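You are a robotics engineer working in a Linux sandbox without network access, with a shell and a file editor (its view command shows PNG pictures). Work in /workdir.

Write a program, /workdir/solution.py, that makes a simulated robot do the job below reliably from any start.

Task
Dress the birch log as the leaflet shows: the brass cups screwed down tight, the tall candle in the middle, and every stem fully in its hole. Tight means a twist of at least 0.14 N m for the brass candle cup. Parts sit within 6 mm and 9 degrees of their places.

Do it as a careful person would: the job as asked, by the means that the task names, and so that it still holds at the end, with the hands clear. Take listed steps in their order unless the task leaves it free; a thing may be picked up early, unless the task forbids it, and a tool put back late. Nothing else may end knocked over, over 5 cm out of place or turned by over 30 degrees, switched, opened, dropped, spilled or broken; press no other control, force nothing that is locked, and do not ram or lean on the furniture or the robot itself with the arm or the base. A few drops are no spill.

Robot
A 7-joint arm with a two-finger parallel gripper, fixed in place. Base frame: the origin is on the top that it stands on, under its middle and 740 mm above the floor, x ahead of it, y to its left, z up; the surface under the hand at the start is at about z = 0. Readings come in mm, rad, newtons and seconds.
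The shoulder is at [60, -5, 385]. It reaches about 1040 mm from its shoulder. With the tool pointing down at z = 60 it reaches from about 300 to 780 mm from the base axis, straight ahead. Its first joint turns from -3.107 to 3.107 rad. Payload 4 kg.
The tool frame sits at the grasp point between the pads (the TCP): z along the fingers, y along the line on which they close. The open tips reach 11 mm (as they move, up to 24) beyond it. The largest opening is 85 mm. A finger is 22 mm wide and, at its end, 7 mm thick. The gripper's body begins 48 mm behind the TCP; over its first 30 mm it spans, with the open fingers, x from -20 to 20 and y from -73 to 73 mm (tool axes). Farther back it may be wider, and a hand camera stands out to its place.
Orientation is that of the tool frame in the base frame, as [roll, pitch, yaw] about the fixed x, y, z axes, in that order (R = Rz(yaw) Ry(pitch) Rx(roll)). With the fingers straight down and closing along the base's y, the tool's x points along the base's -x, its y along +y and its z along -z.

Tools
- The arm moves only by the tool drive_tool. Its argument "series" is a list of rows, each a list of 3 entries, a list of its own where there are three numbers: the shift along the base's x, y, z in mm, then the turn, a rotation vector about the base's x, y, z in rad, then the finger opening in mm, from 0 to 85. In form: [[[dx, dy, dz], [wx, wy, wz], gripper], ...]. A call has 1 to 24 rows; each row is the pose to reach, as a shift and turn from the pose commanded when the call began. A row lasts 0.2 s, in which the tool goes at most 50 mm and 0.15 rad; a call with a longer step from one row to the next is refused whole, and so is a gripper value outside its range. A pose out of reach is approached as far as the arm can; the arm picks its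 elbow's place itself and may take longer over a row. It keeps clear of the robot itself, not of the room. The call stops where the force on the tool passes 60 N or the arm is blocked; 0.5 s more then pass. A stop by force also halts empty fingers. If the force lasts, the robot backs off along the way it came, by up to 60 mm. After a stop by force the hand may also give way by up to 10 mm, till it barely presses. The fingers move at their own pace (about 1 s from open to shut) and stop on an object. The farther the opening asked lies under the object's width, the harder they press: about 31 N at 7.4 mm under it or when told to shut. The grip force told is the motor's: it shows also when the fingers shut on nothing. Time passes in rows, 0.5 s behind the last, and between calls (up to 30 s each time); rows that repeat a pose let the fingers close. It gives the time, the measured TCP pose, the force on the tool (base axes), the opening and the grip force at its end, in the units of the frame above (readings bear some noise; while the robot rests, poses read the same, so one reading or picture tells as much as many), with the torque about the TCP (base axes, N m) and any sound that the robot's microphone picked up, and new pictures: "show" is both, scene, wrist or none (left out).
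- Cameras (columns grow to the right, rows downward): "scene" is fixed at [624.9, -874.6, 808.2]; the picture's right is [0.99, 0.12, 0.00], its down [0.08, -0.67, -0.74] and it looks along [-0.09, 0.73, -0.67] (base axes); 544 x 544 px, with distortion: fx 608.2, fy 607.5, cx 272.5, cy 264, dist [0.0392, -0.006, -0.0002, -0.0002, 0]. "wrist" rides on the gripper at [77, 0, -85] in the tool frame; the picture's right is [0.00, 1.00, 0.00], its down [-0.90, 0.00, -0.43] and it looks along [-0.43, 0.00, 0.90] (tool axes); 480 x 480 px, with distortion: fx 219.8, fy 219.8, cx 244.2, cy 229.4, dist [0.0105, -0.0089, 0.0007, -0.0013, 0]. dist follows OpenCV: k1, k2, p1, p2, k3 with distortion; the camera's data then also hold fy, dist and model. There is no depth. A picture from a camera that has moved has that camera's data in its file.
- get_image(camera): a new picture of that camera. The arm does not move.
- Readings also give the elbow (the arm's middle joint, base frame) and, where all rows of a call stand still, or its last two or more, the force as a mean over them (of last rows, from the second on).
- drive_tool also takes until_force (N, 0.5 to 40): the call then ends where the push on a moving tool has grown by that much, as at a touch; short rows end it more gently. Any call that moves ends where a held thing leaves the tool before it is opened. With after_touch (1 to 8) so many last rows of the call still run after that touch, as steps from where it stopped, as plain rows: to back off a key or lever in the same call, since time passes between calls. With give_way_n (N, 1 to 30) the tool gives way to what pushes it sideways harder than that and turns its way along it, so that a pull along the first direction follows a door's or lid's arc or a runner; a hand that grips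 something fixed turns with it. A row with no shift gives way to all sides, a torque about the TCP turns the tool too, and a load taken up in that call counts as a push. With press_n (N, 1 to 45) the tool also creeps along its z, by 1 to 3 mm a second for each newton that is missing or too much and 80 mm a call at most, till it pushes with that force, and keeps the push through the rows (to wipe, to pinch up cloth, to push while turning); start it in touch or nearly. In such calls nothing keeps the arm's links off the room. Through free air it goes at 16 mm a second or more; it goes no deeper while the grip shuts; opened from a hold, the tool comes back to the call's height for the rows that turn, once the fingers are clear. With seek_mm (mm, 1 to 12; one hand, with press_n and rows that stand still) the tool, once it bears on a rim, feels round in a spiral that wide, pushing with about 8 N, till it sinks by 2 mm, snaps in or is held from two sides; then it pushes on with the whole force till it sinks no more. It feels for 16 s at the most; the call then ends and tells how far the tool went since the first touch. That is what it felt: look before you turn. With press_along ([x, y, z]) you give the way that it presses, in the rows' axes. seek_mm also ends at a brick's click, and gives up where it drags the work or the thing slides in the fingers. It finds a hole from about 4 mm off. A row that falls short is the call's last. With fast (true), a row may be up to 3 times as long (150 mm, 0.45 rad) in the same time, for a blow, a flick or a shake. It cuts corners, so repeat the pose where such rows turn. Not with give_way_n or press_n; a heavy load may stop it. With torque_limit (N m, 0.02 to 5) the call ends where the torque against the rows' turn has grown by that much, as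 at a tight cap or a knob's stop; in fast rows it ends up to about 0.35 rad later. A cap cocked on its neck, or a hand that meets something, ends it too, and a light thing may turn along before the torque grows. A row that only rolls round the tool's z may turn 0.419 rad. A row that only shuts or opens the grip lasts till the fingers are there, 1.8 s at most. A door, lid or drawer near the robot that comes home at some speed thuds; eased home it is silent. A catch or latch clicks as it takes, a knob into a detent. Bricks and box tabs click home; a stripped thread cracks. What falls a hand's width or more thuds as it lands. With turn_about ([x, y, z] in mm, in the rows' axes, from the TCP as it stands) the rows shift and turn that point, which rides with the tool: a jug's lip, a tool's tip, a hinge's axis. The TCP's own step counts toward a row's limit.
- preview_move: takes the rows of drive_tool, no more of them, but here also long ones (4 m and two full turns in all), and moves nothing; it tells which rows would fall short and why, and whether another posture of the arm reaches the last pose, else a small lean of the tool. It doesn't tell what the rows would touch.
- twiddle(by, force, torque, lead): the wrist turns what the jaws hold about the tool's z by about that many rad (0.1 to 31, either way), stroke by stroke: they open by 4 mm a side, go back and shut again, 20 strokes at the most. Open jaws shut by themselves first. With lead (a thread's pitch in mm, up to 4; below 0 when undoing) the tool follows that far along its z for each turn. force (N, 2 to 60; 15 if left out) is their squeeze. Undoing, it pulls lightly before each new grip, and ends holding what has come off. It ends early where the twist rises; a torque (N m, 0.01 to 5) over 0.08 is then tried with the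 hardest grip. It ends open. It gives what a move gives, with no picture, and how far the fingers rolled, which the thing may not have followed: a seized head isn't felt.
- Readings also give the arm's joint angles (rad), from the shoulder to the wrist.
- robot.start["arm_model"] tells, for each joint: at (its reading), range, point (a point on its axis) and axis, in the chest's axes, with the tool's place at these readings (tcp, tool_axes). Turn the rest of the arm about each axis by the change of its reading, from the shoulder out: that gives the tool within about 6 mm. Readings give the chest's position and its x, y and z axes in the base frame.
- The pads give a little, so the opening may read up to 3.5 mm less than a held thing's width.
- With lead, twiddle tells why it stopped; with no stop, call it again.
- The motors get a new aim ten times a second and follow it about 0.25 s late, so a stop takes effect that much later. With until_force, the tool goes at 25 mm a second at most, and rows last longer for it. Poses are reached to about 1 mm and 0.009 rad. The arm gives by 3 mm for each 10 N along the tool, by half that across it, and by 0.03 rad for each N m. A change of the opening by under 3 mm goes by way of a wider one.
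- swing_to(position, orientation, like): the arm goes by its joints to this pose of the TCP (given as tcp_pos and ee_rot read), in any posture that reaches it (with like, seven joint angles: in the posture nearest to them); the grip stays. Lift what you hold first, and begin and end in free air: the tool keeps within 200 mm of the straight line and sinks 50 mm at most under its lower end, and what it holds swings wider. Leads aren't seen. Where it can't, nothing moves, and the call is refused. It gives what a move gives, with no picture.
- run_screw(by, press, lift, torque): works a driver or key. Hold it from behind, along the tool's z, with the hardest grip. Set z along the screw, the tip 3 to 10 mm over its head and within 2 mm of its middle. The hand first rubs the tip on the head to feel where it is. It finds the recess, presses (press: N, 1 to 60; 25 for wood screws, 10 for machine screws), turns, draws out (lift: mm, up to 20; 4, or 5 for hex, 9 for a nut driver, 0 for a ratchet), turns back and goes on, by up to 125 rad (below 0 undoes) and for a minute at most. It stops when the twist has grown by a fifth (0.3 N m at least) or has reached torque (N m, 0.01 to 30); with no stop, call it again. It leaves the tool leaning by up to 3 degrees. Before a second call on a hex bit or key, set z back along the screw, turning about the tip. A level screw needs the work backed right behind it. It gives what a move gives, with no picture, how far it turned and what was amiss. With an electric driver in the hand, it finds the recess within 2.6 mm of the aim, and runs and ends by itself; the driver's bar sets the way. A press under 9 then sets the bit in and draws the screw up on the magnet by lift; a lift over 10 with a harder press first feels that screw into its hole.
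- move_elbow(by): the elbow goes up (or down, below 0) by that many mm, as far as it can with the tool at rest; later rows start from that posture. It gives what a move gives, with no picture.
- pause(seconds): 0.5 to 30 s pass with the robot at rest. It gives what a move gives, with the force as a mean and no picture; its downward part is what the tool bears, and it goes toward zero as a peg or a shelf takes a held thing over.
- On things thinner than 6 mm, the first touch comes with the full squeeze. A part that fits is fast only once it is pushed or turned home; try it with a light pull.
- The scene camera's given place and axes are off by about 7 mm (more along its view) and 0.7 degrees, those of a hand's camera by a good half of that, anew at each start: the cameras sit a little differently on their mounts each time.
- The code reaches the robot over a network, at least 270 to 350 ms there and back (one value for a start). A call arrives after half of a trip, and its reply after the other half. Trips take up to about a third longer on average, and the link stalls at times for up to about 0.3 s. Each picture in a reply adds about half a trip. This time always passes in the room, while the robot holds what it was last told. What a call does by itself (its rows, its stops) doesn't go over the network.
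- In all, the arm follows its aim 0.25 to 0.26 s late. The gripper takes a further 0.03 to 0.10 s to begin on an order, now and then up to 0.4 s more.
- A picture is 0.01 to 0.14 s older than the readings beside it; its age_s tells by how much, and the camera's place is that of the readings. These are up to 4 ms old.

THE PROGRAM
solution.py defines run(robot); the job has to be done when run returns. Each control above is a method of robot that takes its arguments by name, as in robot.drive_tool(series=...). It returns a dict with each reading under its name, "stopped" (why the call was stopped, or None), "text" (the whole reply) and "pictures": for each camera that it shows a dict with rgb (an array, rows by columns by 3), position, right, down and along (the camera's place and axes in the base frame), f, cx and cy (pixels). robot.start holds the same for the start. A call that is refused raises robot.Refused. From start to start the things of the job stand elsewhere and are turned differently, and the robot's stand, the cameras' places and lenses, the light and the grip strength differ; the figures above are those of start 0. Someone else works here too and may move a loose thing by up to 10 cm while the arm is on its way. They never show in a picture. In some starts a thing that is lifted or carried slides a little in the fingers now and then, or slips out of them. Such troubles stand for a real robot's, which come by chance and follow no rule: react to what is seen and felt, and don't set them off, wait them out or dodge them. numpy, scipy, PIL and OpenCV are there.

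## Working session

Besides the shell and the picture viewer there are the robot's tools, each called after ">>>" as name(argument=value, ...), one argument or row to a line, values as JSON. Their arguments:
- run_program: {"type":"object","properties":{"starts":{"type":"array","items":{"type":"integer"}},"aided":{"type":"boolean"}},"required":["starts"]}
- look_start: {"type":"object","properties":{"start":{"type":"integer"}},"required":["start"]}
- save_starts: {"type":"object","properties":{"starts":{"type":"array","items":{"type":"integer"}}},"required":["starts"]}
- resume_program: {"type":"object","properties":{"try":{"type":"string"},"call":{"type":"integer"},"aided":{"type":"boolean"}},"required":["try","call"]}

Start 0 reads:
t: 0.0
tcp_pos: [524.0, 169.6, 273.9]
ee_rot: [3.141, 0.0, -3.141]
force: [-0.2, -0.7, -0.3]
wrist_torque: [0.01, 0.03, 0.03]
finger_gap: 85.3
gripper_force: 0.0
joint angles: [-0.061, 0.663, -0.688, 1.524, 0.45, 1.117, 2.421]
elbow: [314.6, -22.3, 719.7]
chest position: [0.1, -0.0, 384.8]
chest axes: [[1.0, 0.0, 0.0], [0.0, 1.0, 0.0], [0.0, 0.0, 1.0]]
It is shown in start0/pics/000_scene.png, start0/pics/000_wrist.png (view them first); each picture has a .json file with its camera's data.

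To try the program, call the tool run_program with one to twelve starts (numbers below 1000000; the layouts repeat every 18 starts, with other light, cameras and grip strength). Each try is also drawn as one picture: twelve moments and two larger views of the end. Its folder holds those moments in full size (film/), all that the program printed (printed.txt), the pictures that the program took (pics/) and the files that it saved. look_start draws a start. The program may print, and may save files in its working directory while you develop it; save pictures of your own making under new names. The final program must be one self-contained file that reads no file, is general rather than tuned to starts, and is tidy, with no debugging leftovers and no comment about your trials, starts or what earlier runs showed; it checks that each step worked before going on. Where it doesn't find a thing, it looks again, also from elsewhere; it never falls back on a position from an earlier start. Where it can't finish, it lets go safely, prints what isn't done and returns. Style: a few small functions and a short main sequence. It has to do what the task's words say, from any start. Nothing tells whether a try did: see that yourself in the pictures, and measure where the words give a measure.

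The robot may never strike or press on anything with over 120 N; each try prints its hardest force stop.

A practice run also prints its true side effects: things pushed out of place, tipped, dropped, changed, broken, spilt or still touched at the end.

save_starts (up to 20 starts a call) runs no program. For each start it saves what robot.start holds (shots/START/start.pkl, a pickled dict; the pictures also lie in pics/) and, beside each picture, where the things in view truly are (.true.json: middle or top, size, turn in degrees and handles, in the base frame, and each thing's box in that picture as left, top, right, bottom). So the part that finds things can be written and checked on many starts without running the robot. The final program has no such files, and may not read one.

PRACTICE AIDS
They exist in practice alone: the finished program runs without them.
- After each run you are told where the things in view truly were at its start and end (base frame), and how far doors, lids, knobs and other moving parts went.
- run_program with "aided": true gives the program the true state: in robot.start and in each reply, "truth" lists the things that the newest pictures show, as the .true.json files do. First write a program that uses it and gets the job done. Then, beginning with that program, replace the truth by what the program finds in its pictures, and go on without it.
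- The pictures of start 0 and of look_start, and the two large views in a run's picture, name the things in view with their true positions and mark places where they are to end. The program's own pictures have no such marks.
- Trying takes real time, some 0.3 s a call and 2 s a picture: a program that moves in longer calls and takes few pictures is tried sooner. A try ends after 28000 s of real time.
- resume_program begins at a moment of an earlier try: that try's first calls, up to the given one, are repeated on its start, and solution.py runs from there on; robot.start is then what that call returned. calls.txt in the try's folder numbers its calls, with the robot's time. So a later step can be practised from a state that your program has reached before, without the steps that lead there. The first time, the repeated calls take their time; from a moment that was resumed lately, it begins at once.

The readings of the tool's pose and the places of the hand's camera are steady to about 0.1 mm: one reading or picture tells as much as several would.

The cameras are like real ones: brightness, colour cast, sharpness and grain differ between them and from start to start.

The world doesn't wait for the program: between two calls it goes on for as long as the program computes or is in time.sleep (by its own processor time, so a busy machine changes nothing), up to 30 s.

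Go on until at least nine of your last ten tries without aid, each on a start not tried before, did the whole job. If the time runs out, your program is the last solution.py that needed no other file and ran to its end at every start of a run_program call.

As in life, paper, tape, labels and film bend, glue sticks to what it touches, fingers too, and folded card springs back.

```bash
cd /workdir; ls -laR . | head -50; cat start0/pics/*.json; nproc; free -g
```

```text
.:
total 16
drwxr-xr-x  4 agent agent 4096 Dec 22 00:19 .
drwxr-xr-x 22 root  root  4096 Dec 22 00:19 ..
drwxr-xr-x  2 agent agent 4096 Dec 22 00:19 pics
drwxr-xr-x  3 agent agent 4096 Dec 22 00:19 start0

./pics:
total 8
drwxr-xr-x 2 agent agent 4096 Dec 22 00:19 .
drwxr-xr-x 4 agent agent 4096 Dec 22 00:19 ..

./start0:
total 12
drwxr-xr-x 3 agent agent 4096 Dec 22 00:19 .
drwxr-xr-x 4 agent agent 4096 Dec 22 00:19 ..
drwxr-xr-x 2 agent agent 4096 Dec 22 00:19 pics

./start0/pics:
total 724
drwxr-xr-x 2 agent agent   4096 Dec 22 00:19 .
drwxr-xr-x 3 agent agent   4096 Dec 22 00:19 ..
-rw-r--r-- 1 agent agent    274 Jan  1  1970 000_scene.json
-rw-r--r-- 1 agent agent 381874 Jan  1  1970 000_scene.png
-rw-r--r-- 1 agent agent    266 Jan  1  1970 000_wrist.json
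-rw-r--r-- 1 agent agent 336437 Jan  1  1970 000_wrist.png
{"position": [624.9, -874.6, 808.2], "right": [0.9923, 0.1237, 0.0], "down": [0.0832, -0.6669, -0.7405], "along": [-0.0916, 0.7348, -0.6721], "f": 608.2, "cx": 272.5, "cy": 264.0, "fy": 607.5, "dist": [0.0392, -0.006, -0.0002, -0.0002, 0], "model": "radial", "age_s": 0.064}{"position": [447.6, 169.6, 357.8], "right": [-0.0005, 1.0, -0.0001], "down": [0.9029, 0.0004, 0.43], "along": [0.43, -0.0, -0.9029], "f": 219.8, "cx": 244.2, "cy": 229.4, "fy": 219.8, "dist": [0.0105, -0.0089, 0.0007, -0.0013, 0], "model": "radial", "age_s": 0.022}2
               total        used        free      shared  buff/cache   available
Mem:               3           0           3           0           0           3
Swap:              0           0           0
```

View /workdir/start0/pics/000_scene.png

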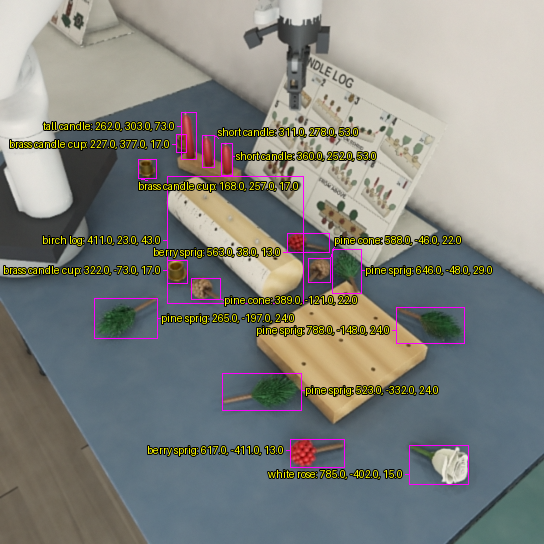

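View /workdir/start0/pics/000_wrist.png

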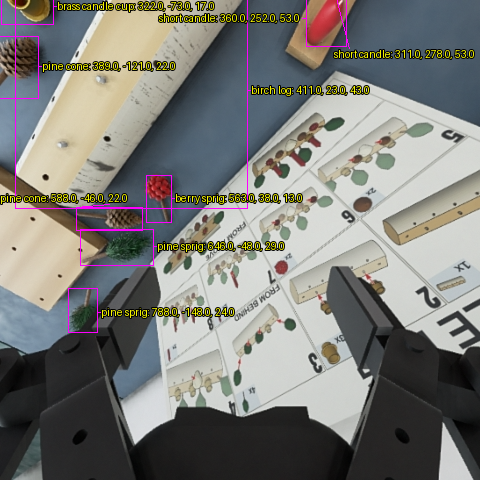

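>>> save_starts(
  starts=[0,1,2,3,4,5,6,7,8,9,10,11,12,13,14,15,16,17],
)

```text
shots/0: start.pkl, pics/000_scene.true.json, pics/000_wrist.true.json
shots/1: start.pkl, pics/000_scene.true.json, pics/000_wrist.true.json
shots/2: start.pkl, pics/000_scene.true.json, pics/000_wrist.true.json
shots/3: start.pkl, pics/000_scene.true.json, pics/000_wrist.true.json
shots/4: start.pkl, pics/000_scene.true.json, pics/000_wrist.true.json
shots/5: start.pkl, pics/000_scene.true.json, pics/000_wrist.true.json
shots/6: start.pkl, pics/000_scene.true.json, pics/000_wrist.true.json
shots/7: start.pkl, pics/000_scene.true.json, pics/000_wrist.true.json
shots/8: start.pkl, pics/000_scene.true.json, pics/000_wrist.true.json
shots/9: start.pkl, pics/000_scene.true.json, pics/000_wrist.true.json
shots/10: start.pkl, pics/000_scene.true.json, pics/000_wrist.true.json
shots/11: start.pkl, pics/000_scene.true.json, pics/000_wrist.true.json
shots/12: start.pkl, pics/000_scene.true.json, pics/000_wrist.true.json
shots/13: start.pkl, pics/000_scene.true.json, pics/000_wrist.true.json
shots/14: start.pkl, pics/000_scene.true.json, pics/000_wrist.true.json
shots/15: start.pkl, pics/000_scene.true.json, pics/000_wrist.true.json
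shots/16: start.pkl, pics/000_scene.true.json, pics/000_wrist.true.json
shots/17: start.pkl, pics/000_scene.true.json, pics/000_wrist.true.json
```

>>> look_start(
  start=1,
)

```text
t: 0.0
tcp_pos: [543.5, -3.1, 286.2]
ee_rot: [-3.141, 0.0, 3.14]
force: [1.0, 0.1, 0.8]
wrist_torque: [0.0, -0.03, -0.01]
finger_gap: 85.4
gripper_force: 0.1
joint angles: [-0.559, 0.724, -0.965, 1.539, 0.621, 1.21, 2.628]
elbow: [287.5, -152.0, 704.0]
chest position: [0.0, 0.1, 384.9]
chest axes: [[1.0, -0.0004, 0.0], [0.0004, 1.0, 0.0], [0.0, 0.0, 1.0]]
pictures: runs/002_start1/pics/000_scene.png, runs/002_start1/pics/000_wrist.png
```

```bash
cd /workdir; ls shots/0 shots/0/pics; cat shots/0/pics/000_scene.true.json; echo; python3 -c "
import pickle
d=pickle.load(open('shots/0/start.pkl','rb'))
for k,v in d.items():
    if k!='pictures': print(k,':',v)
for k,v in d['pictures'].items(): print(k,{a:b for a,b in v.items() if a!='rgb'})
"; python3 -V; pip list 2>/dev/null
```

```text
shots/0:
pics
start.pkl

shots/0/pics:
000_scene.json
000_scene.png
000_scene.true.json
000_wrist.json
000_wrist.png
000_wrist.true.json
{"time_s": 0.0, "things": [{"name": "birch log", "centre": [411.0, 23.0, 43.0], "size": [330.0, 96.0, 85.0], "yaw": -45.0, "tilt": 0, "foot_top_z": [0.0, 85.0], "box": [167, 176, 303, 303]}, {"name": "short candle", "centre": [311.0, 278.0, 53.0], "size": [21.0, 21.0, 90.0], "yaw": -27.0, "tilt": 0, "foot_top_z": [8.0, 98.0], "box": [202, 135, 214, 167]}, {"name": "tall candle", "centre": [262.0, 303.0, 73.0], "size": [21.0, 21.0, 130.0], "yaw": -27.0, "tilt": 0, "foot_top_z": [8.0, 138.0], "box": [181, 112, 196, 159]}, {"name": "short candle", "centre": [360.0, 252.0, 53.0], "size": [21.0, 21.0, 90.0], "yaw": -27.0, "tilt": 0, "foot_top_z": [8.0, 98.0], "box": [221, 143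, 232, 175]}, {"name": "pine cone", "centre": [389.0, -121.0, 22.0], "size": [39.0, 39.0, 90.0], "yaw": -133.0, "tilt": 108, "foot_top_z": [-10.0, 55.0], "box": [191, 278, 220, 299]}, {"name": "berry sprig", "centre": [617.0, -411.0, 13.0], "size": [38.0, 38.0, 86.0], "yaw": -66.0, "tilt": 77, "foot_top_z": [-19.0, 45.0], "box": [290, 439, 344, 467]}, {"name": "pine cone", "centre": [588.0, -46.0, 22.0], "size": [39.0, 39.0, 90.0], "yaw": 168.0, "tilt": 108, "foot_top_z": [-14.0, 59.0], "box": [308, 258, 330, 282]}, {"name": "white rose", "centre": [785.0, -402.0, 15.0], "size": [52.0, 52.0, 85.0], "yaw": -65.0, "tilt": 72, "foot_top_z": [-27.0, 57.0], "box": [409, 445, 468, 484]}, {"name": "pine sprig", "centre": [523.0, -332.0, 24.0], "size": [49.0, 49.0, 123.0], "yaw": 110.0, "tilt": 89, "foot_top_z": [-1.0, 49.0], "box": [222, 373, 301, 410]}, {"name": "berry sprig", "centre": [563.0, 38.0, 13.0], "size": [38.0, 38.0, 86.0], "yaw": -86.0, "tilt": 77, "foot_top_z": [-19.0, 45.0], "box": [287, 233, 329, 252]}, {"name": "pine sprig", "centre": [646.0, -48.0, 29.0], "size": [49.0, 49.0, 123.0], "yaw": -167.0, "tilt": 99, "foot_top_z": [-10.0, 68.0], "box": [332, 249, 361, 293]}, {"name": "pine sprig", "centre": [265.0, -197.0, 24.0], "size": [49.0, 49.0, 123.0], "yaw": -41.0, "tilt": 89, "foot_top_z": [-1.0, 49.0], "box": [94, 298, 157, 338]}, {"name": "pine sprig", "centre": [788.0, -148.0, 24.0], "size": [49.0, 49.0, 123.0], "yaw": 61.0, "tilt": 89, "foot_top_z": [-6.0, 54.0], "box": [396, 307, 464, 343]}, {"name": "brass candle cup", "centre": [322.0, -73.0, 17.0], "size": [38.0, 38.0, 34.0], "yaw": 141.0, "tilt": 0, "foot_top_z": [0.0, 34.0], "box": [167, 260, 187, 283]}, {"name": "brass candle cup", "centre": [168.0, 257.0, 17.0], "size": [38.0, 38.0, 34.0], "yaw":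 -88.0, "tilt": 0, "foot_top_z": [0.0, 34.0], "box": [138, 159, 156, 178]}, {"name": "brass candle cup", "centre": [227.0, 377.0, 17.0], "size": [38.0, 38.0, 34.0], "yaw": -111.0, "tilt": 0, "foot_top_z": [0.0, 34.0], "box": [176, 134, 186, 152]}]}
stopped : None
text : t: 0.0
tcp_pos: [524.0, 169.6, 273.9]
ee_rot: [3.141, 0.0, -3.141]
force: [-0.2, -0.7, -0.3]
wrist_torque: [0.01, 0.03, 0.03]
finger_gap: 85.3
gripper_force: 0.0
joint angles: [-0.061, 0.663, -0.688, 1.524, 0.45, 1.117, 2.421]
elbow: [314.6, -22.3, 719.7]
chest position: [0.1, -0.0, 384.8]
chest axes: [[1.0, 0.0, 0.0], [0.0, 1.0, 0.0], [0.0, 0.0, 1.0]]
t : 0.0
tcp_pos : [524.0, 169.6, 273.9]
ee_rot : [3.141, 0.0, -3.141]
force : [-0.2, -0.7, -0.3]
wrist_torque : [0.01, 0.03, 0.03]
finger_gap : 85.3
gripper_force : 0.0
joint angles : [-0.061, 0.663, -0.688, 1.524, 0.45, 1.117, 2.421]
elbow : [314.6, -22.3, 719.7]
chest position : [0.1, -0.0, 384.8]
chest axes : [[1.0, 0.0, 0.0], [0.0, 1.0, 0.0], [0.0, 0.0, 1.0]]
arm_model : {'at': [-0.06161, 0.66305, -0.68749, 1.52437, 0.44977, 1.11649, 2.42007], 'range': [[-3.05433, 3.05433], [-2.19911, 2.19911], [-3.05433, 3.05433], [0.03491, 2.53073], [-3.05433, 3.05433], [-2.04204, 2.04204], [-3.05433, 3.05433]], 'point': [[60.0, 0.0, -128.3], [59.7, -5.4, 0.0], [188.5, -19.7, 165.8], [314.9, -22.5, 334.1], [452.7, 106.3, 245.2], [524.0, 169.3, 198.8], [523.9, 169.4, 31.3]], 'axis': [[0.0, 0.0, 1.0], [0.0615, 0.9981, 0.0], [-0.6143, 0.0378, -0.7881], [-0.4517, 0.8021, 0.3906], [-0.6748, -0.5936, 0.4386], [-0.6605, 0.7508, -0.0001], [-0.0002, -0.0001, 1.0]], 'slides': [False, False, False, False, False, False, False], 'tcp': [524.0, 169.5, -110.7], 'tool_axes': [[-1.0, 0.0, -0.0002], [0.0, 1.0, 0.0001], [0.0002, 0.0001, -1.0]]}
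scene {'position': array([ 624.9, -874.6,  808.2]), 'right': array([0.9923, 0.1237, 0.    ]), 'down': array([ 0.0832, -0.6669, -0.7405]), 'along': array([-0.0916,  0.7348, -0.6721]), 'f': 608.2, 'cx': 272.5, 'cy': 264.0, 'fy': 607.5, 'dist': array([ 0.0392, -0.006 , -0.0002, -0.0002,  0.    ]), 'model': 'radial', 'age_s': 0.064}
wrist {'position': array([447.6, 169.6, 357.8]), 'right': array([-5.e-04,  1.e+00, -1.e-04]), 'down': array([9.029e-01, 4.000e-04, 4.300e-01]), 'along': array([ 0.43  , -0.    , -0.9029]), 'f': 219.8, 'cx': 244.2, 'cy': 229.4, 'fy': 219.8, 'dist': array([ 0.0105, -0.0089,  0.0007, -0.0013,  0.    ]), 'model': 'radial', 'age_s': 0.022}
Python 3.13.15
```

View /workdir/runs/002_start1/pics/000_scene.png

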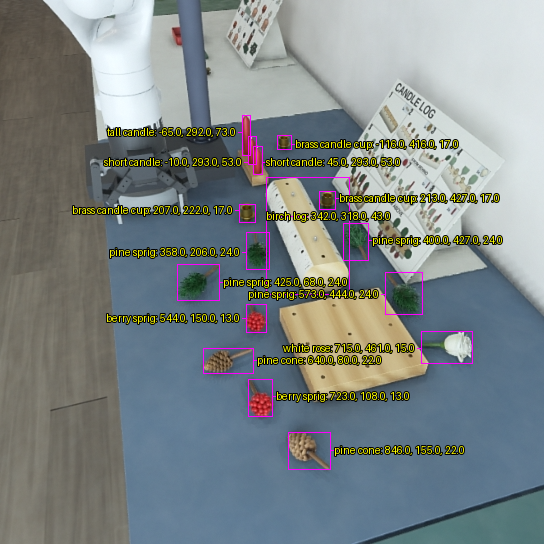

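View /workdir/runs/002_start1/pics/000_wrist.png

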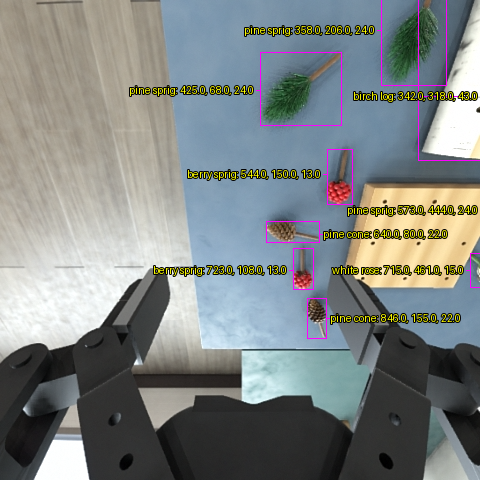

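```bash
cd /workdir; mkdir -p v; cat > mont.py <<'E'
import sys
from PIL import Image, ImageDraw
def mont(files,out,cols=3,scale=1.0,labels=None):
    ims=[Image.open(f).convert('RGB') for f in files]
    w=int(max(i.size[0] for i in ims)*scale);h=int(max(i.size[1] for i in ims)*scale)
    rows=(len(ims)+cols-1)//cols
    M=Image.new('RGB',(w*cols,h*rows))
    for k,i in enumerate(ims):
        i=i.resize((int(i.size[0]*scale),int(i.size[1]*scale)),Image.LANCZOS)
        ImageDraw.Draw(i).text((3,3),labels[k] if labels else files[k][-28:],fill=(255,0,0))
        M.paste(i,((k%cols)*w,(k//cols)*h))
    M.save(out)
if __name__=='__main__':
    mont(sys.argv[4:],sys.argv[1],int(sys.argv[2]),float(sys.argv[3]))
E
python3 mont.py v/a.png 3 1 shots/{0,1,2,3,4,5,6,7,8}/pics/000_scene.png; python3 mont.py v/b.png 3 1 shots/{9,10,11,12,13,14,15,16,17}/pics/000_scene.png; python3 -c "import numpy,scipy,cv2,PIL;print(numpy.__version__,scipy.__version__,cv2.__version__)"; python3 -c "import torch"; python3 -c "import sklearn"; python3 -c "import matplotlib"; which gcc g++
```

```text
2.3.5 1.16.1 4.12.0Traceback (most recent call last):
  File "<string>", line 1, in <module>
    import torch
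ModuleNotFoundError: No module named 'torch'
Traceback (most recent call last):
  File "<string>", line 1, in <module>
    import sklearn
ModuleNotFoundError: No module named 'sklearn'
Traceback (most recent call last):
  File "<string>", line 1, in <module>
    import matplotlib
ModuleNotFoundError: No module named 'matplotlib'
which: no gcc in (/usr/local/sbin:/usr/local/bin:/usr/sbin:/usr/bin:/sbin:/bin)
which: no g++ in (/usr/local/sbin:/usr/local/bin:/usr/sbin:/usr/bin:/sbin:/bin)
```

View /workdir/v/a.png

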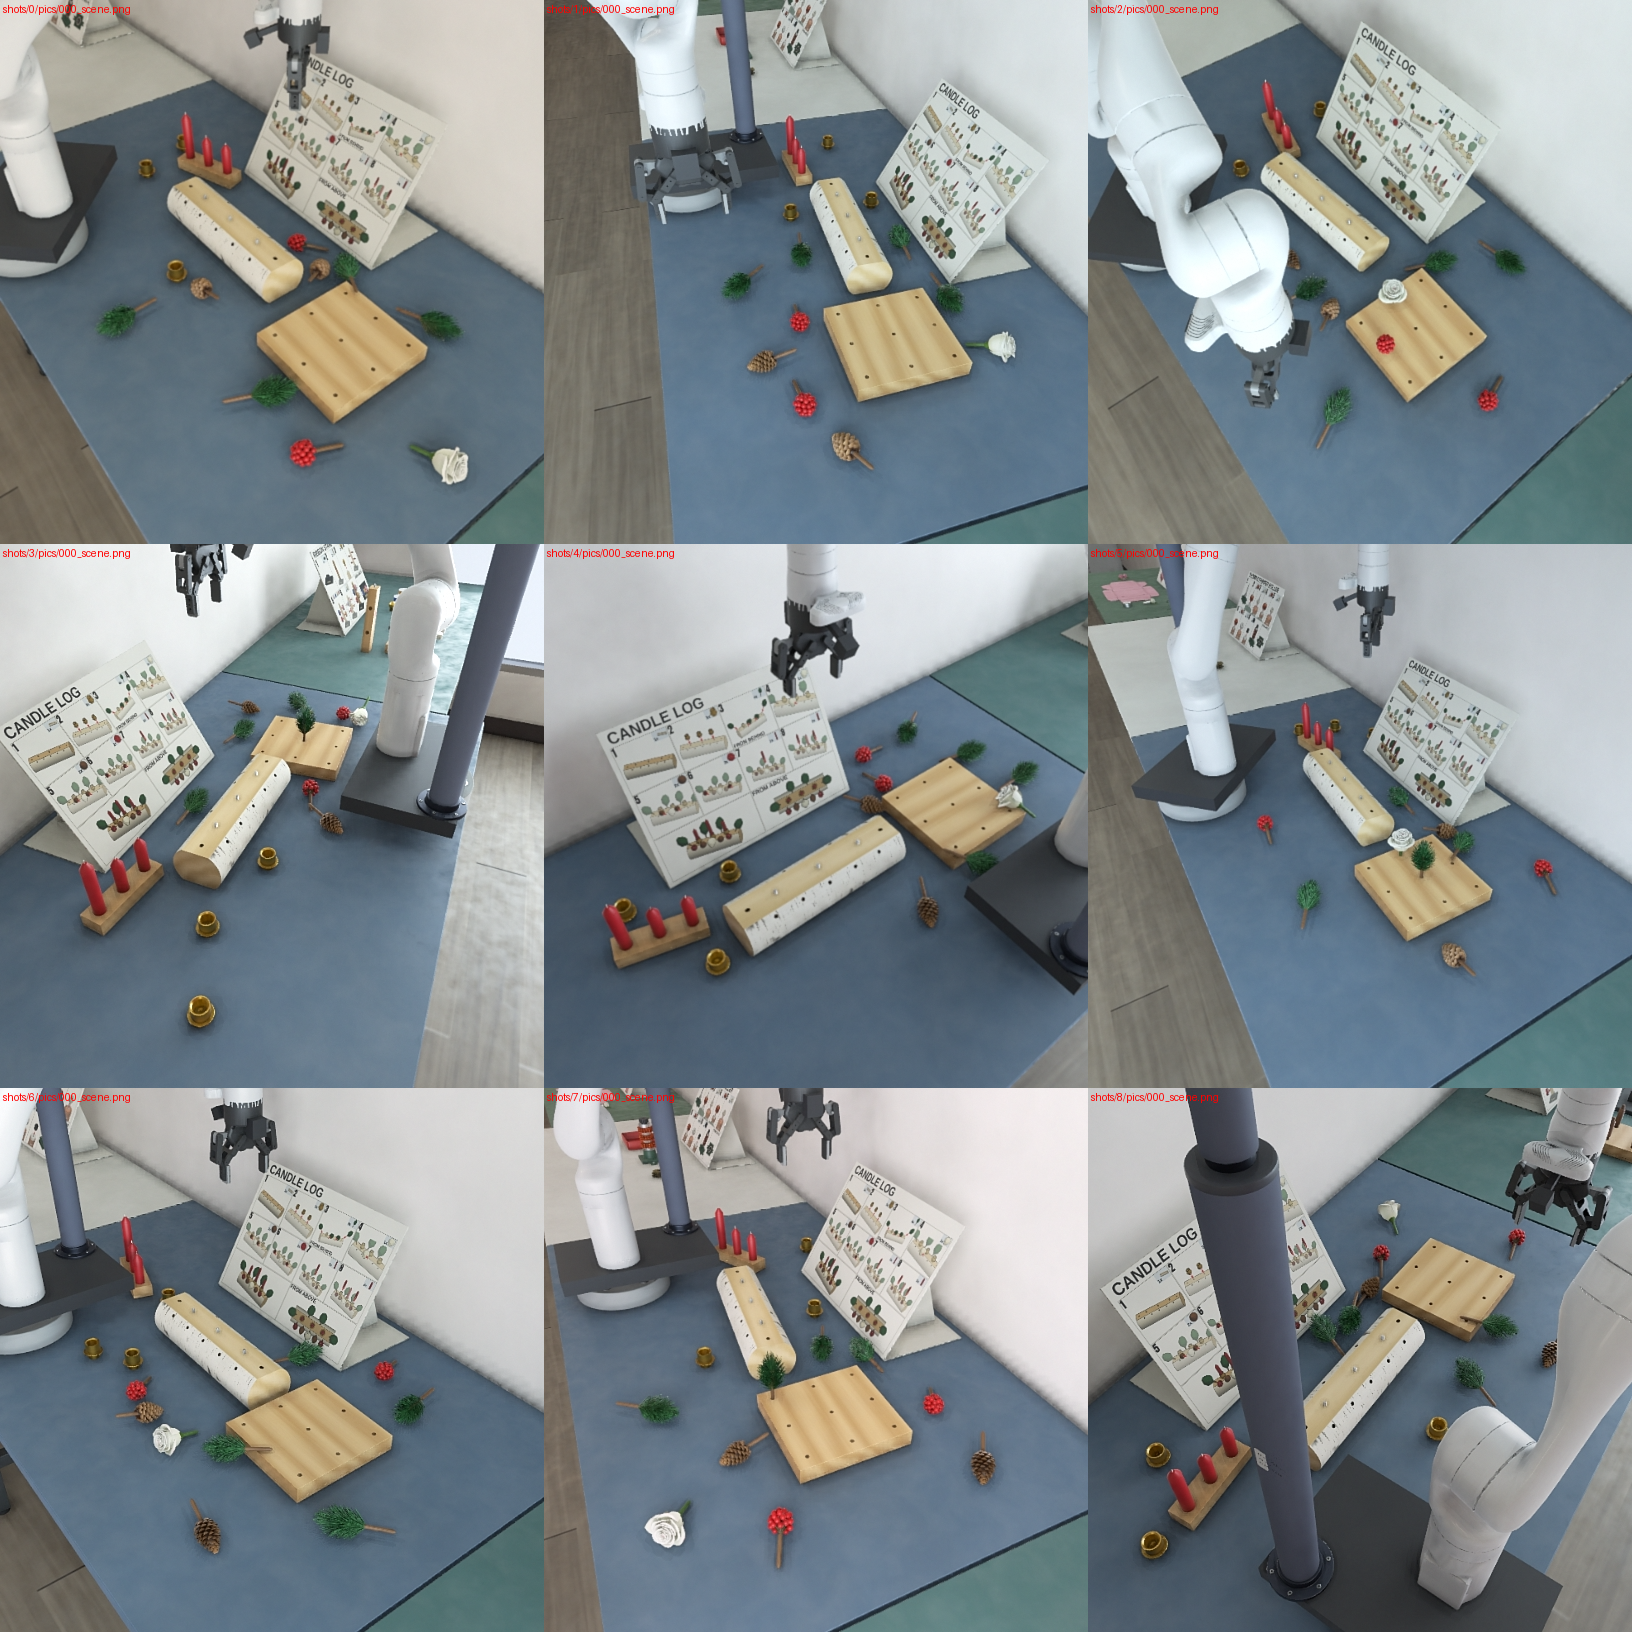

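View /workdir/v/b.png

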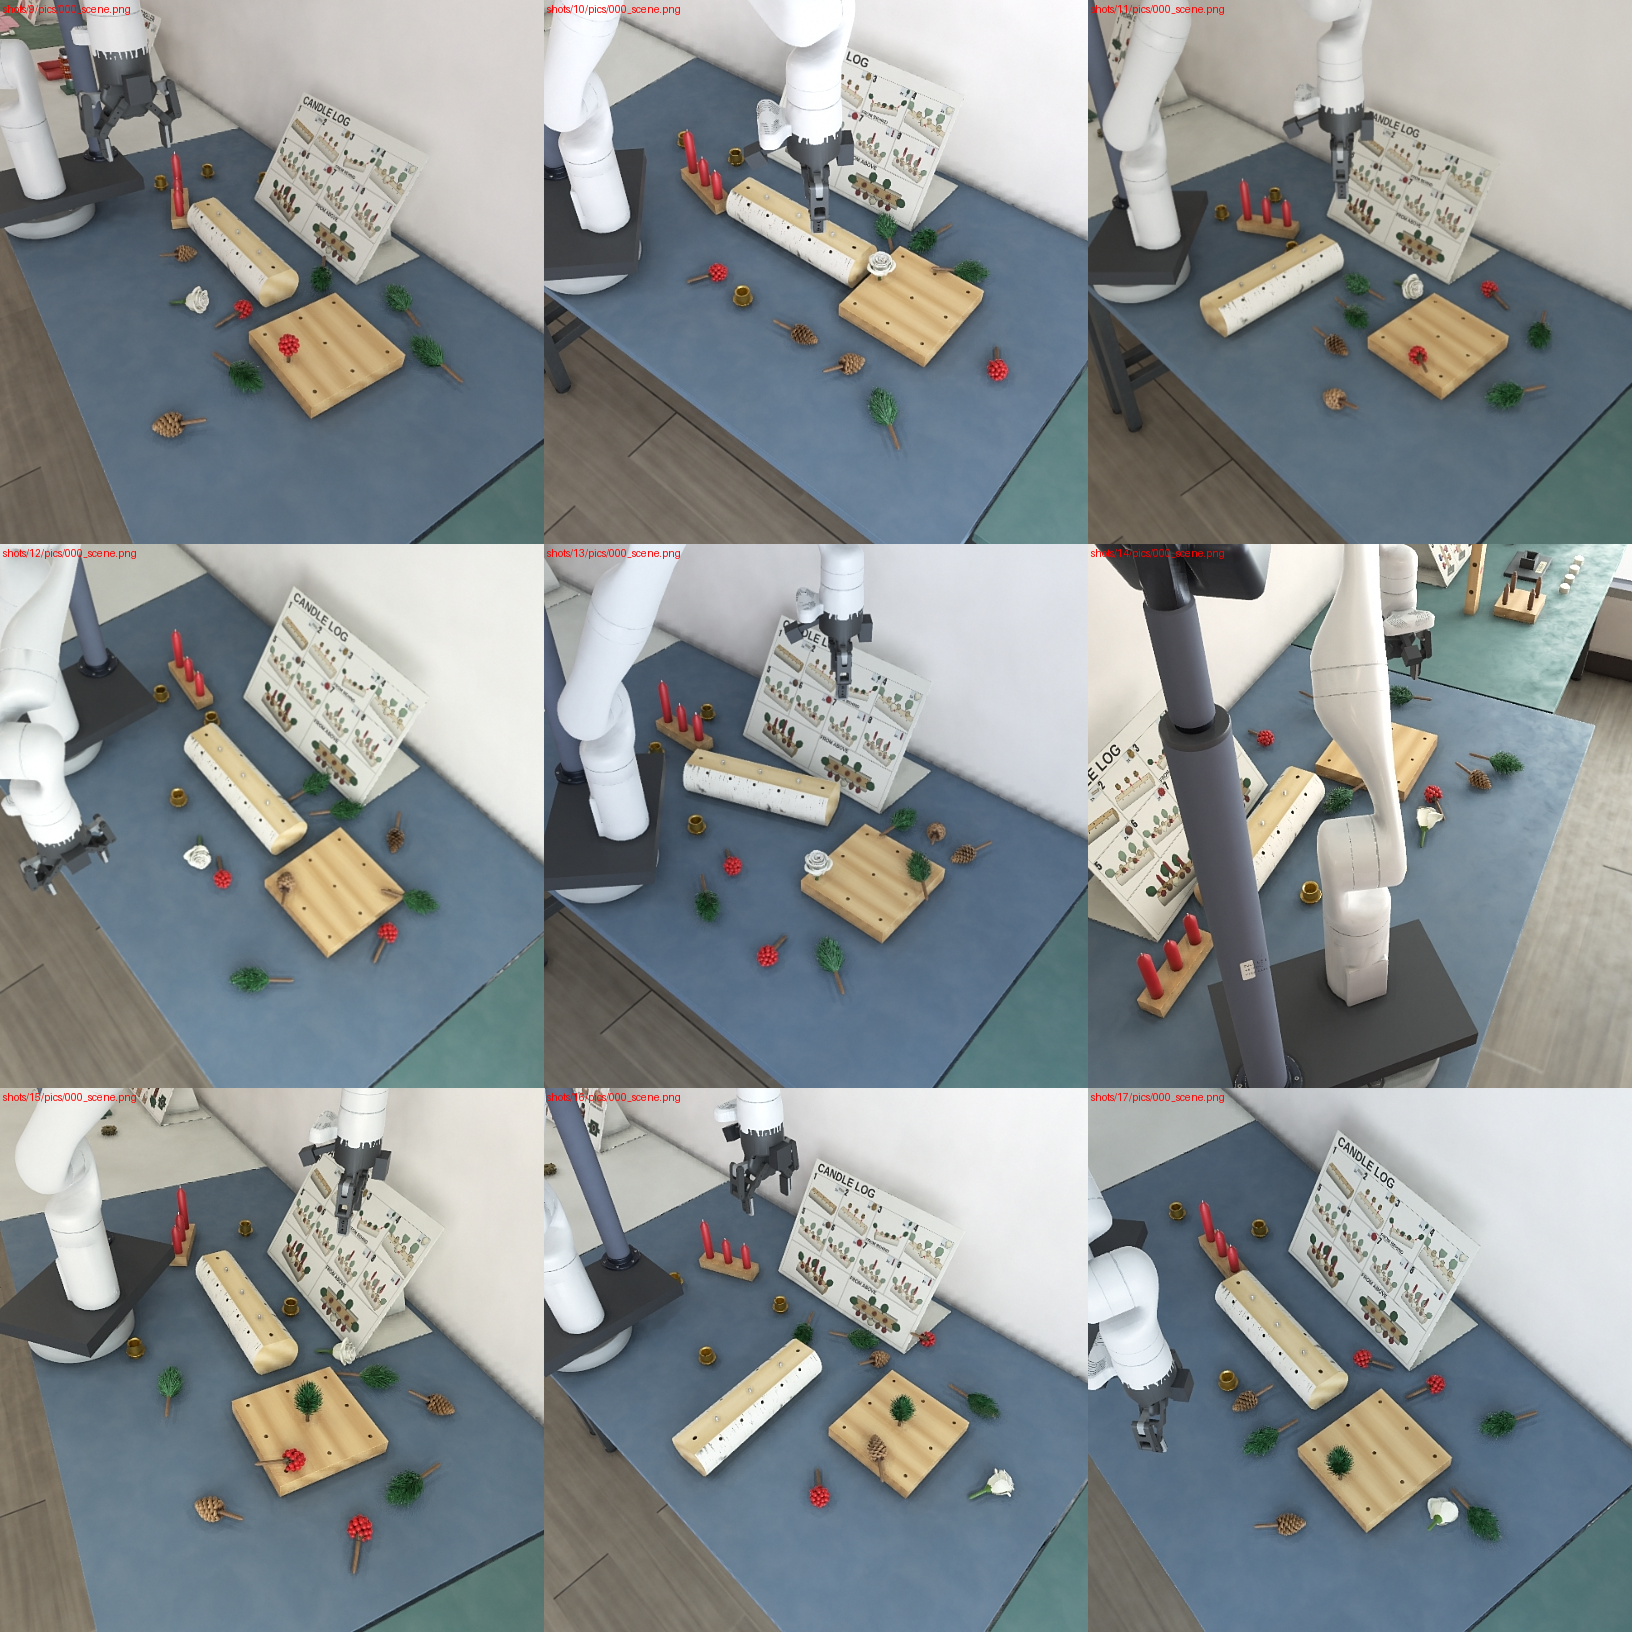

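```bash
cd /workdir; cat > tt.py <<'E'
import json,pickle,numpy as np
for s in range(18):
    T={}
    for c in('scene','wrist'):
        for t in json.load(open(f'shots/{s}/pics/000_{c}.true.json'))['things']:
            T[(t['name'],tuple(t['centre']))]=t
    d=pickle.load(open(f'shots/{s}/start.pkl','rb'))
    print('==',s,'tcp',d['tcp_pos'],d['ee_rot'],'chest',d['chest position'],'cam',d['pictures']['scene']['position'])
    sh={'birch log':'LOG','brass candle cup':'cup','short candle':'sc','tall candle':'TC','pine cone':'cone','berry sprig':'ber','white rose':'rose','pine sprig':'pine'}
    print('  '+'; '.join(f"{sh.get(t['name'],t['name'])} {int(t['centre'][0])},{int(t['centre'][1])},{int(t['centre'][2])} r{int(np.hypot(*t['centre'][:2]))}"+(f" y{int(t['yaw'])} t{t['tilt']}" if 'cand' not in t['name'] else '') for k,t in sorted(T.items())))
E
python3 tt.py
```

```text
== 0 tcp [524.0, 169.6, 273.9] [3.141, 0.0, -3.141] chest [0.1, -0.0, 384.8] cam [ 624.9 -874.6  808.2]
  ber 563,38,13 r564 y-86 t77; ber 617,-411,13 r741 y-66 t77; LOG 411,23,43 r411 y-45 t0; cup 168,257,17 r307; cup 227,377,17 r440; cup 322,-73,17 r330; cone 389,-121,22 r407 y-133 t108; cone 588,-46,22 r589 y168 t108; pine 265,-197,24 r330 y-41 t89; pine 523,-332,24 r619 y110 t89; pine 646,-48,29 r647 y-167 t99; pine 788,-148,24 r801 y61 t89; sc 311,278,53 r417; sc 360,252,53 r439; TC 262,303,73 r400; rose 785,-402,15 r881 y-65 t72
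== 1 tcp [543.5, -3.1, 286.2] [-3.141, 0.0, 3.14] chest [0.0, 0.1, 384.9] cam [1229.6   -7.2  732. ]
  ber 544,150,13 r564 y88 t77; ber 723,108,13 r731 y97 t77; LOG 342,318,43 r466 y-3 t0; cup -116,416,17 r431; cup 207,222,17 r303; cup 213,427,17 r477; cone 640,80,22 r644 y0 t108; cone 846,155,22 r860 y-65 t108; pine 358,206,24 r413 y79 t89; pine 400,427,24 r585 y-96 t89; pine 425,68,24 r430 y38 t89; pine 573,444,24 r724 y91 t89; sc -10,293,53 r293; sc 45,293,53 r296; TC -65,292,73 r299; rose 715,461,15 r850 y-30 t72
== 2 tcp [399.8, -368.4, 296.0] [3.141, 0.0, -3.142] chest [0.0, -0.0, 384.9] cam [ 542.8 -594.3  983.9]
  ber 548,-237,51 r597 y-45 t0; ber 762,-283,13 r812 y-32 t77; LOG 372,81,43 r380 y-39 t0; cup 150,190,17 r242; cup 309,414,17 r516; cone 305,-36,22 r307 y50 t108; cone 424,-170,22 r456 y-14 t108; pine 361,-128,24 r383 y126 t89; pine 466,-371,24 r595 y161 t89; pine 628,-21,24 r628 y112 t89; pine 779,17,24 r779 y55 t89; sc 222,316,53 r386; sc 252,270,53 r369; sprig holder 605,-180,16 r631 y-45 t0; TC 192,362,73 r409; rose 551,-127,51 r565 y-45 t0
== 3 tcp [448.2, 102.9, 377.4] [3.14, 0.0, -3.14] chest [-0.1, 0.1, 384.9] cam [-55.1 965.3 695.2]
  ber 207,131,13 r244 y24 t77; ber 234,-258,13 r348 y149 t77; LOG 310,275,43 r414 y-90 t0; cup 181,658,17 r682; cup 214,349,17 r409; cup 244,524,17 r578; cone 153,200,22 r251 y-104 t108; cone 507,-163,22 r532 y-62 t108; pine 287,-44,70 r290 y-85 t1; pine 365,-234,24 r433 y52 t89; pine 416,276,24 r499 y1 t89; pine 456,-29,24 r456 y-12 t89; sc 403,465,53 r615; sc 409,520,53 r661; TC 415,574,73 r708; rose 195,-242,39 r310 y179 t123
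== 4 tcp [479.2, 256.2, 314.5] [3.141, 0.0, -3.141] chest [0.0, 0.0, 384.8] cam [-160.6  720.3  853.2]
  ber 459,107,13 r471 y-89 t77; ber 536,59,13 r539 y-170 t77; LOG 310,375,43 r486 y-90 t0; cup 291,592,17 r659; cup 434,484,17 r650; cup 472,671,17 r820; cone 171,245,22 r298 y-114 t108; cone 418,177,22 r453 y-39 t108; pine 177,117,30 r212 y-58 t101; pine 277,-130,24 r305 y1 t89; pine 399,-93,24 r409 y-14 t89; pine 540,-65,24 r543 y-148 t89; sc 376,589,53 r698; sc 389,643,53 r751; TC 403,696,73 r804; rose 216,-50,42 r221 y55 t63
== 5 tcp [376.6, 302.2, 326.2] [3.142, 0.0, -3.141] chest [0.1, -0.1, 384.8] cam [ 661.9 -882.2  740.6]
  ber 227,-102,14 r248 y-148 t77; ber 856,-93,13 r861 y-152 t77; LOG 371,58,43 r375 y-48 t0; cup 126,378,17 r398; cup 227,434,17 r489; cup 359,411,17 r545; cone 621,-10,22 r621 y116 t108; cone 698,-352,22 r781 y-145 t108; pine 400,-300,24 r500 y-169 t89; pine 515,80,24 r521 y-140 t89; pine 604,-181,70 r630 y-45 t1; pine 673,-61,30 r675 y166 t99; sc 219,295,53 r367; sc 265,265,53 r374; TC 173,326,73 r369; rose 551,-127,51 r565 y-45 t0
== 6 tcp [195.4, 453.0, 292.6] [3.14, 0.0, 3.14] chest [-0.1, 0.0, 384.8] cam [1366.2 -362.6  863.7]
  ber 357,94,13 r369 y34 t77; ber 595,499,14 r776 y20 t77; LOG 373,258,43 r453 y-1 t0; cup 121,294,17 r317; cup 198,74,17 r211; cup 277,120,17 r301; cone 435,47,22 r437 y-178 t108; cone 717,-2,22 r717 y77 t108; pine 467,372,23 r597 y166 t89; pine 619,127,30 r631 y-48 t100; pine 711,451,24 r841 y11 t89; pine 852,174,24 r869 y-50 t89; sc -15,287,53 r287; sc 37,270,53 r272; TC -68,303,73 r310; rose 520,75,15 r525 y-37 t72
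== 7 tcp [262.4, 377.4, 343.2] [-3.141, 0.0, 3.14] chest [0.1, -0.0, 384.7] cam [1260.3  -62.1  681.5]
  ber 683,442,13 r813 y56 t77; ber 836,81,14 r839 y-113 t77; LOG 320,224,43 r390 y-6 t0; cup 8,491,17 r491; cup 316,373,17 r488; cup 391,96,17 r402; cone 662,89,22 r667 y8 t107; cone 841,428,22 r943 y60 t108; pine 449,329,24 r556 y71 t89; pine 500,-36,24 r501 y142 t89; pine 527,392,23 r656 y-85 t89; pine 577,171,70 r601 y146 t2; sc -5,297,53 r297; sc 43,323,53 r325; TC -54,272,73 r277; rose 744,-43,15 r745 y-6 t72
== 8 tcp [520.1, 121.3, 316.7] [3.141, 0.0, -3.142] chest [-0.0, 0.0, 384.7] cam [-264.   -58.5  934.9]
  ber 593,459,14 r749 y120 t77; ber 810,245,13 r846 y100 t77; LOG 275,310,43 r414 y0 t0; cup -132,395,17 r416; cup -21,503,17 r503; cup 289,145,17 r323; cone 491,431,16 r653 y89 t80; cone 576,52,22 r578 y-81 t108; pine 351,425,23 r551 y157 t89; pine 414,137,24 r436 y152 t89; pine 426,421,23 r598 y-66 t89; pine 548,178,31 r576 y26 t101; sc -5,397,53 r397; sc 50,402,53 r405; TC -60,393,73 r397; rose 727,517,15 r892 y-60 t72
== 9 tcp [499.4, 99.4, 361.3] [3.141, 0.001, 3.14] chest [0.0, 0.1, 384.8] cam [1220.9 -125.3  704.3]
  ber 586,204,13 r620 y-176 t77; ber 755,220,51 r786 y0 t0; LOG 425,310,43 r526 y0 t0; cup 25,292,17 r293; cup 32,433,17 r434; cup 159,545,17 r567; cone 356,193,22 r404 y178 t108; cone 761,12,22 r761 y-32 t108; pine 584,425,24 r722 y48 t89; pine 719,138,24 r732 y105 t89; pine 751,498,24 r901 y-105 t89; pine 882,447,23 r988 y89 t89; sc 166,285,53 r329; sc 216,263,53 r340; TC 115,308,73 r328; rose 503,145,15 r523 y137 t72
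== 10 tcp [445.4, -310.8, 374.0] [-3.14, 0.0, -3.141] chest [-0.1, -0.1, 384.8] cam [  368.  -1119.3  1093.6]
  ber 247,-98,13 r265 y98 t77; ber 768,-367,13 r851 y-20 t77; LOG 442,-11,43 r442 y-45 t0; cup 197,349,17 r400; cup 317,-165,17 r357; cup 317,270,17 r416; cone 410,-264,22 r487 y59 t108; cone 490,-353,22 r603 y110 t108; pine 549,-466,24 r720 y-171 t89; pine 626,-26,23 r626 y-179 t89; pine 713,-46,24 r714 y-58 t89; pine 751,-155,30 r766 y89 t100; sc 247,171,53 r300; sc 274,123,53 r300; TC 220,218,73 r309; rose 586,-162,51 r607 y-45 t0
== 11 tcp [493.4, -228.0, 374.0] [-3.142, 0.0, 3.141] chest [0.0, 0.1, 384.7] cam [  549.9 -1240.9   930.3]
  ber 635,-345,55 r722 y53 t104; ber 815,-96,13 r820 y-144 t77; LOG 326,-80,43 r335 y46 t0; cup 142,246,17 r284; cup 272,340,17 r435; cup 347,75,17 r355; cone 457,-252,22 r521 y50 t108; cone 487,-416,22 r640 y-128 t108; pine 497,-165,24 r523 y36 t89; pine 523,-81,24 r529 y-131 t89; pine 806,-393,24 r896 y-73 t89; pine 888,-217,24 r914 y-19 t89; sc 273,188,53 r331; sc 326,173,53 r369; TC 220,203,73 r299; rose 617,-62,15 r620 y-145 t72
== 12 tcp [517.9, -164.3, 297.1] [-3.141, 0.0, -3.142] chest [-0.1, 0.0, 384.8] cam [1127.1 -255.9 1289.1]
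  ber 527,96,13 r535 y66 t77; ber 850,249,13 r885 y-154 t77; LOG 399,252,43 r471 y-2 t0; cup 43,269,17 r272; cup 187,317,17 r368; cup 324,128,17 r348; cone 657,159,54 r675 y38 t108; cone 686,443,22 r816 y45 t108; pine 484,370,24 r609 y177 t89; pine 568,378,24 r682 y150 t89; pine 764,15,24 r764 y-39 t89; pine 819,350,31 r890 y129 t101; sc 54,349,53 r353; sc 108,341,53 r357; TC -1,356,73 r356; rose 457,91,15 r465 y-66 t72
== 13 tcp [480.6, 79.6, 357.8] [3.141, 0.0, 3.141] chest [0.0, 0.0, 384.8] cam [  345.1 -1049.1  1108.1]
  ber 256,-31,14 r257 y17 t77; ber 334,-256,14 r420 y-34 t77; LOG 325,162,43 r363 y-25 t0; cup 83,329,17 r339; cup 185,72,17 r198; cup 199,472,17 r512; cone 677,-3,22 r677 y153 t108; cone 742,-55,22 r744 y-82 t108; pine 211,-133,24 r249 y9 t89; pine 435,-304,24 r530 y-170 t89; pine 606,30,29 r606 y133 t97; pine 620,-138,55 r635 y176 t89; sc 145,394,53 r419; sc 184,355,53 r399; TC 107,434,73 r446; rose 424,-112,51 r438 y-33 t2
== 14 tcp [533.8, -245.1, 268.5] [3.141, 0.0, -3.142] chest [-0.0, -0.1, 384.8] cam [-487.6  195.5 1081.5]
  ber 427,-311,13 r528 y91 t77; ber 760,-27,14 r760 y-61 t77; LOG 436,49,43 r438 y-45 t0; cup 295,2,17 r295; cup 298,-169,17 r342; cone 405,-100,22 r417 y112 t108; cone 469,-412,22 r624 y-50 t108; pine 489,-480,24 r685 y-44 t89; pine 500,-141,27 r519 y40 t96; pine 766,-387,24 r858 y149 t89; pine 823,-190,24 r844 y-57 t89; sc 222,256,53 r338; sc 261,218,53 r340; sprig holder 605,-251,16 r655 y-45 t0; TC 183,295,73 r347; rose 372,-259,15 r453 y-67 t72
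== 15 tcp [516.1, 170.5, 275.6] [3.141, 0.0, 3.142] chest [0.1, 0.1, 384.8] cam [ 669.4 -685.4  769.6]
  ber 521,-221,55 r565 y-41 t104; ber 667,-292,13 r728 y-171 t77; LOG 317,135,43 r344 y-46 t0; cup 151,-36,17 r155; cup 195,464,17 r503; cup 406,193,17 r449; cone 455,-317,22 r554 y-94 t108; cone 731,17,22 r731 y96 t108; pine 271,-121,24 r296 y-158 t89; pine 533,-110,70 r544 y-45 t1; pine 610,39,24 r611 y102 t89; pine 728,-166,24 r746 y-35 t89; sc 70,346,53 r353; sc 86,293,53 r305; TC 54,398,73 r401; rose 531,92,15 r538 y-99 t73
== 16 tcp [313.6, 336.2, 356.5] [-3.142, 0.0, 3.139] chest [-0.0, -0.0, 384.7] cam [ 977.4 -219.   916.4]
  ber 598,523,34 r794 y145 t129; ber 674,99,14 r681 y46 t77; LOG 454,131,43 r472 y93 t0; cup 13,257,17 r257; cup 274,153,17 r313; cup 274,383,17 r470; cone 557,401,22 r686 y166 t108; cone 727,205,48 r755 y82 t80; pine 380,363,24 r525 y27 t89; pine 481,423,24 r640 y117 t89; pine 705,299,70 r765 y0 t1; pine 778,461,24 r904 y86 t89; sc 64,395,53 r400; sc 115,415,53 r430; TC 12,374,73 r374; rose 905,316,15 r958 y142 t72
== 17 tcp [358.6, -352.4, 267.7] [3.141, 0.0, -3.142] chest [0.1, -0.0, 384.8] cam [ 711.9 -886.4 1236.7]
  ber 644,-33,13 r644 y-92 t77; ber 751,-87,14 r756 y114 t77; LOG 449,-11,43 r449 y-45 t0; cup 144,338,17 r367; cup 346,305,17 r461; cup 364,-115,17 r381; cone 422,-149,22 r447 y-62 t108; cone 517,-400,22 r653 y104 t108; pine 471,-230,24 r524 y-47 t89; pine 611,-304,69 r682 y148 t3; pine 853,-344,24 r919 y41 t89; pine 911,-148,24 r922 y-64 t89; sc 283,210,53 r352; sc 319,168,53 r360; TC 247,251,73 r352; rose 788,-366,39 r868 y40 t123
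```

```bash
cd /workdir; cat > geo.py <<'E'
import numpy as np, cv2, json, pickle
from scipy.spatial.transform import Rotation as Rot
class Cam:
    def __init__(s,p):
        s.rgb=p.get('rgb'); s.c=np.array(p['position'],float)
        R=np.array([p['right'],p['down'],p['along']],float)
        u,_,vt=np.linalg.svd(R); s.R=u@vt
        s.K=np.array([[p['f'],0,p['cx']],[0,p.get('fy',p['f']),p['cy']],[0,0,1]],float); s.d=np.array(p.get('dist',np.zeros(5)),float)
    def ray(s,uv):
        uv=np.asarray(uv,float); n=cv2.undistortPoints(uv.reshape(-1,1,2),s.K,s.d).reshape(-1,2)
        r=np.c_[n,np.ones(len(n))]@s.R; r/=np.linalg.norm(r,axis=1,keepdims=True)
        return r.reshape(uv.shape[:-1]+(3,))
    def plane(s,uv,z=0):
        r=s.ray(uv); return s.c+r*((z-s.c[2])/r[...,2:3])
    def proj(s,P):
        P=np.asarray(P,float); q=(P-s.c)@s.R.T
        x=q[...,0]/q[...,2];y=q[...,1]/q[...,2];r2=x*x+y*y;k1,k2,p1,p2,k3=s.d
        f=1+k1*r2+k2*r2*r2+k3*r2**3
        return np.stack([s.K[0,0]*(x*f+2*p1*x*y+p2*(r2+2*x*x))+s.K[0,2],s.K[1,1]*(y*f+p1*(r2+2*y*y)+2*p2*x*y)+s.K[1,2]],-1)
def load(path):
    from PIL import Image
    p=json.load(open(path.replace('.png','.json'))); p['rgb']=np.array(Image.open(path).convert('RGB')); return Cam(p)
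E
python3 -c "
from geo import *
c=load('shots/0/pics/000_scene.png')
print(c.plane([[247,178],[372,268],[437,231]]))
w=load('shots/0/pics/000_wrist.png')
print(w.plane([[337,72]]))
a,b=c.plane([[247,178],[372,268]])
u=(b-a)/np.linalg.norm(b-a)
r1,r2=c.ray([[305,52],[447,125]])
# top corners: a+v, b+v
A=np.c_[r1,-r2]; t=np.linalg.lstsq(-A,b-a,rcond=None)[0]; print(c.c+r1*t[0],c.c+r2*t[1],np.linalg.norm(b-a))
"

```

```text
[[418.45319204 299.1070081    0.        ]
 [709.82804186  21.56688707   0.        ]
 [844.27801446 153.95992995   0.        ]]
[[383.59200413 294.44683021   0.        ]]
[532.53793127 453.05829153 242.001143  ] [821.17912983 172.82538318 236.13285896] 402.4025619873379
```

```bash
cd /workdir; cat > solution.py <<'E'
import numpy as np
from scipy.spatial.transform import Rotation as Rot
CAMP=np.array([77,0,-85.]); CAMR=np.array([[0,1,0],[-.9029,0,-.43],[-.43,0,.9029]])
class A:
    def __init__(s,r): s.r=r; s.up(r.start); s.g=85
    def up(s,o): s.o=o; s.p=np.array(o['tcp_pos']); s.R=Rot.from_euler('xyz',o['ee_rot']).as_matrix(); return o
    def go(s,p,R,show='none'):
        d=np.array(p)-s.p; w=Rot.from_matrix(R@s.R.T).as_rotvec()
        n=int(max(np.linalg.norm(d)/40,np.linalg.norm(w)/.13))+1
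        if n>22:
            s.go(s.p+d/2,Rot.from_rotvec(w/2).as_matrix()@s.R); return s.go(p,R,show)
        o=s.up(s.r.drive_tool(series=[[list(d*k/n),list(w*k/n),s.g] for k in list(range(1,n+1))+[n]],show=show))
        print(np.round(p),o['text'].replace('\n',' | '))
    def look(s,t,along,down,dist):
        a=np.array(along,float);a/=np.linalg.norm(a);d=np.array(down,float);d-=a*(a@d);d/=np.linalg.norm(d)
        R=np.array([np.cross(d,a),d,a]).T@CAMR
        s.go(np.array(t)-a*dist-R@CAMP,R,'wrist')
def run(robot):
    a=A(robot)
    p0=np.array([400,296,0.]);u=np.array([.72,-.69,0]);v=np.array([.41,.43,.8]);n=np.cross(u,v);n*=np.sign(n[2])
    for x,y in[(200,190),(80,210),(160,210),(240,210),(320,210),(320,140),(240,140),(160,140),(80,140),(110,70),(290,70)]:
        a.look(p0+u*x+v*y,-n+[0,0,-.25],-v*-1,185)
    a.go([450,50,250],Rot.from_euler('xyz',[np.pi,0,np.pi]).as_matrix(),'both')
    for k in(-110,0,110):
        a.look(np.array([411,23,85])+k*np.array([.707,-.707,0]),[0,0,-1],[.707,.707,0],170)
    for k in(80,-80):
        a.look(np.array([411,23,70])+k*np.array([.707,-.707,0]),[.4,.4,-1],[.707,.707,0],180)
E
```

```text
(no output)
```

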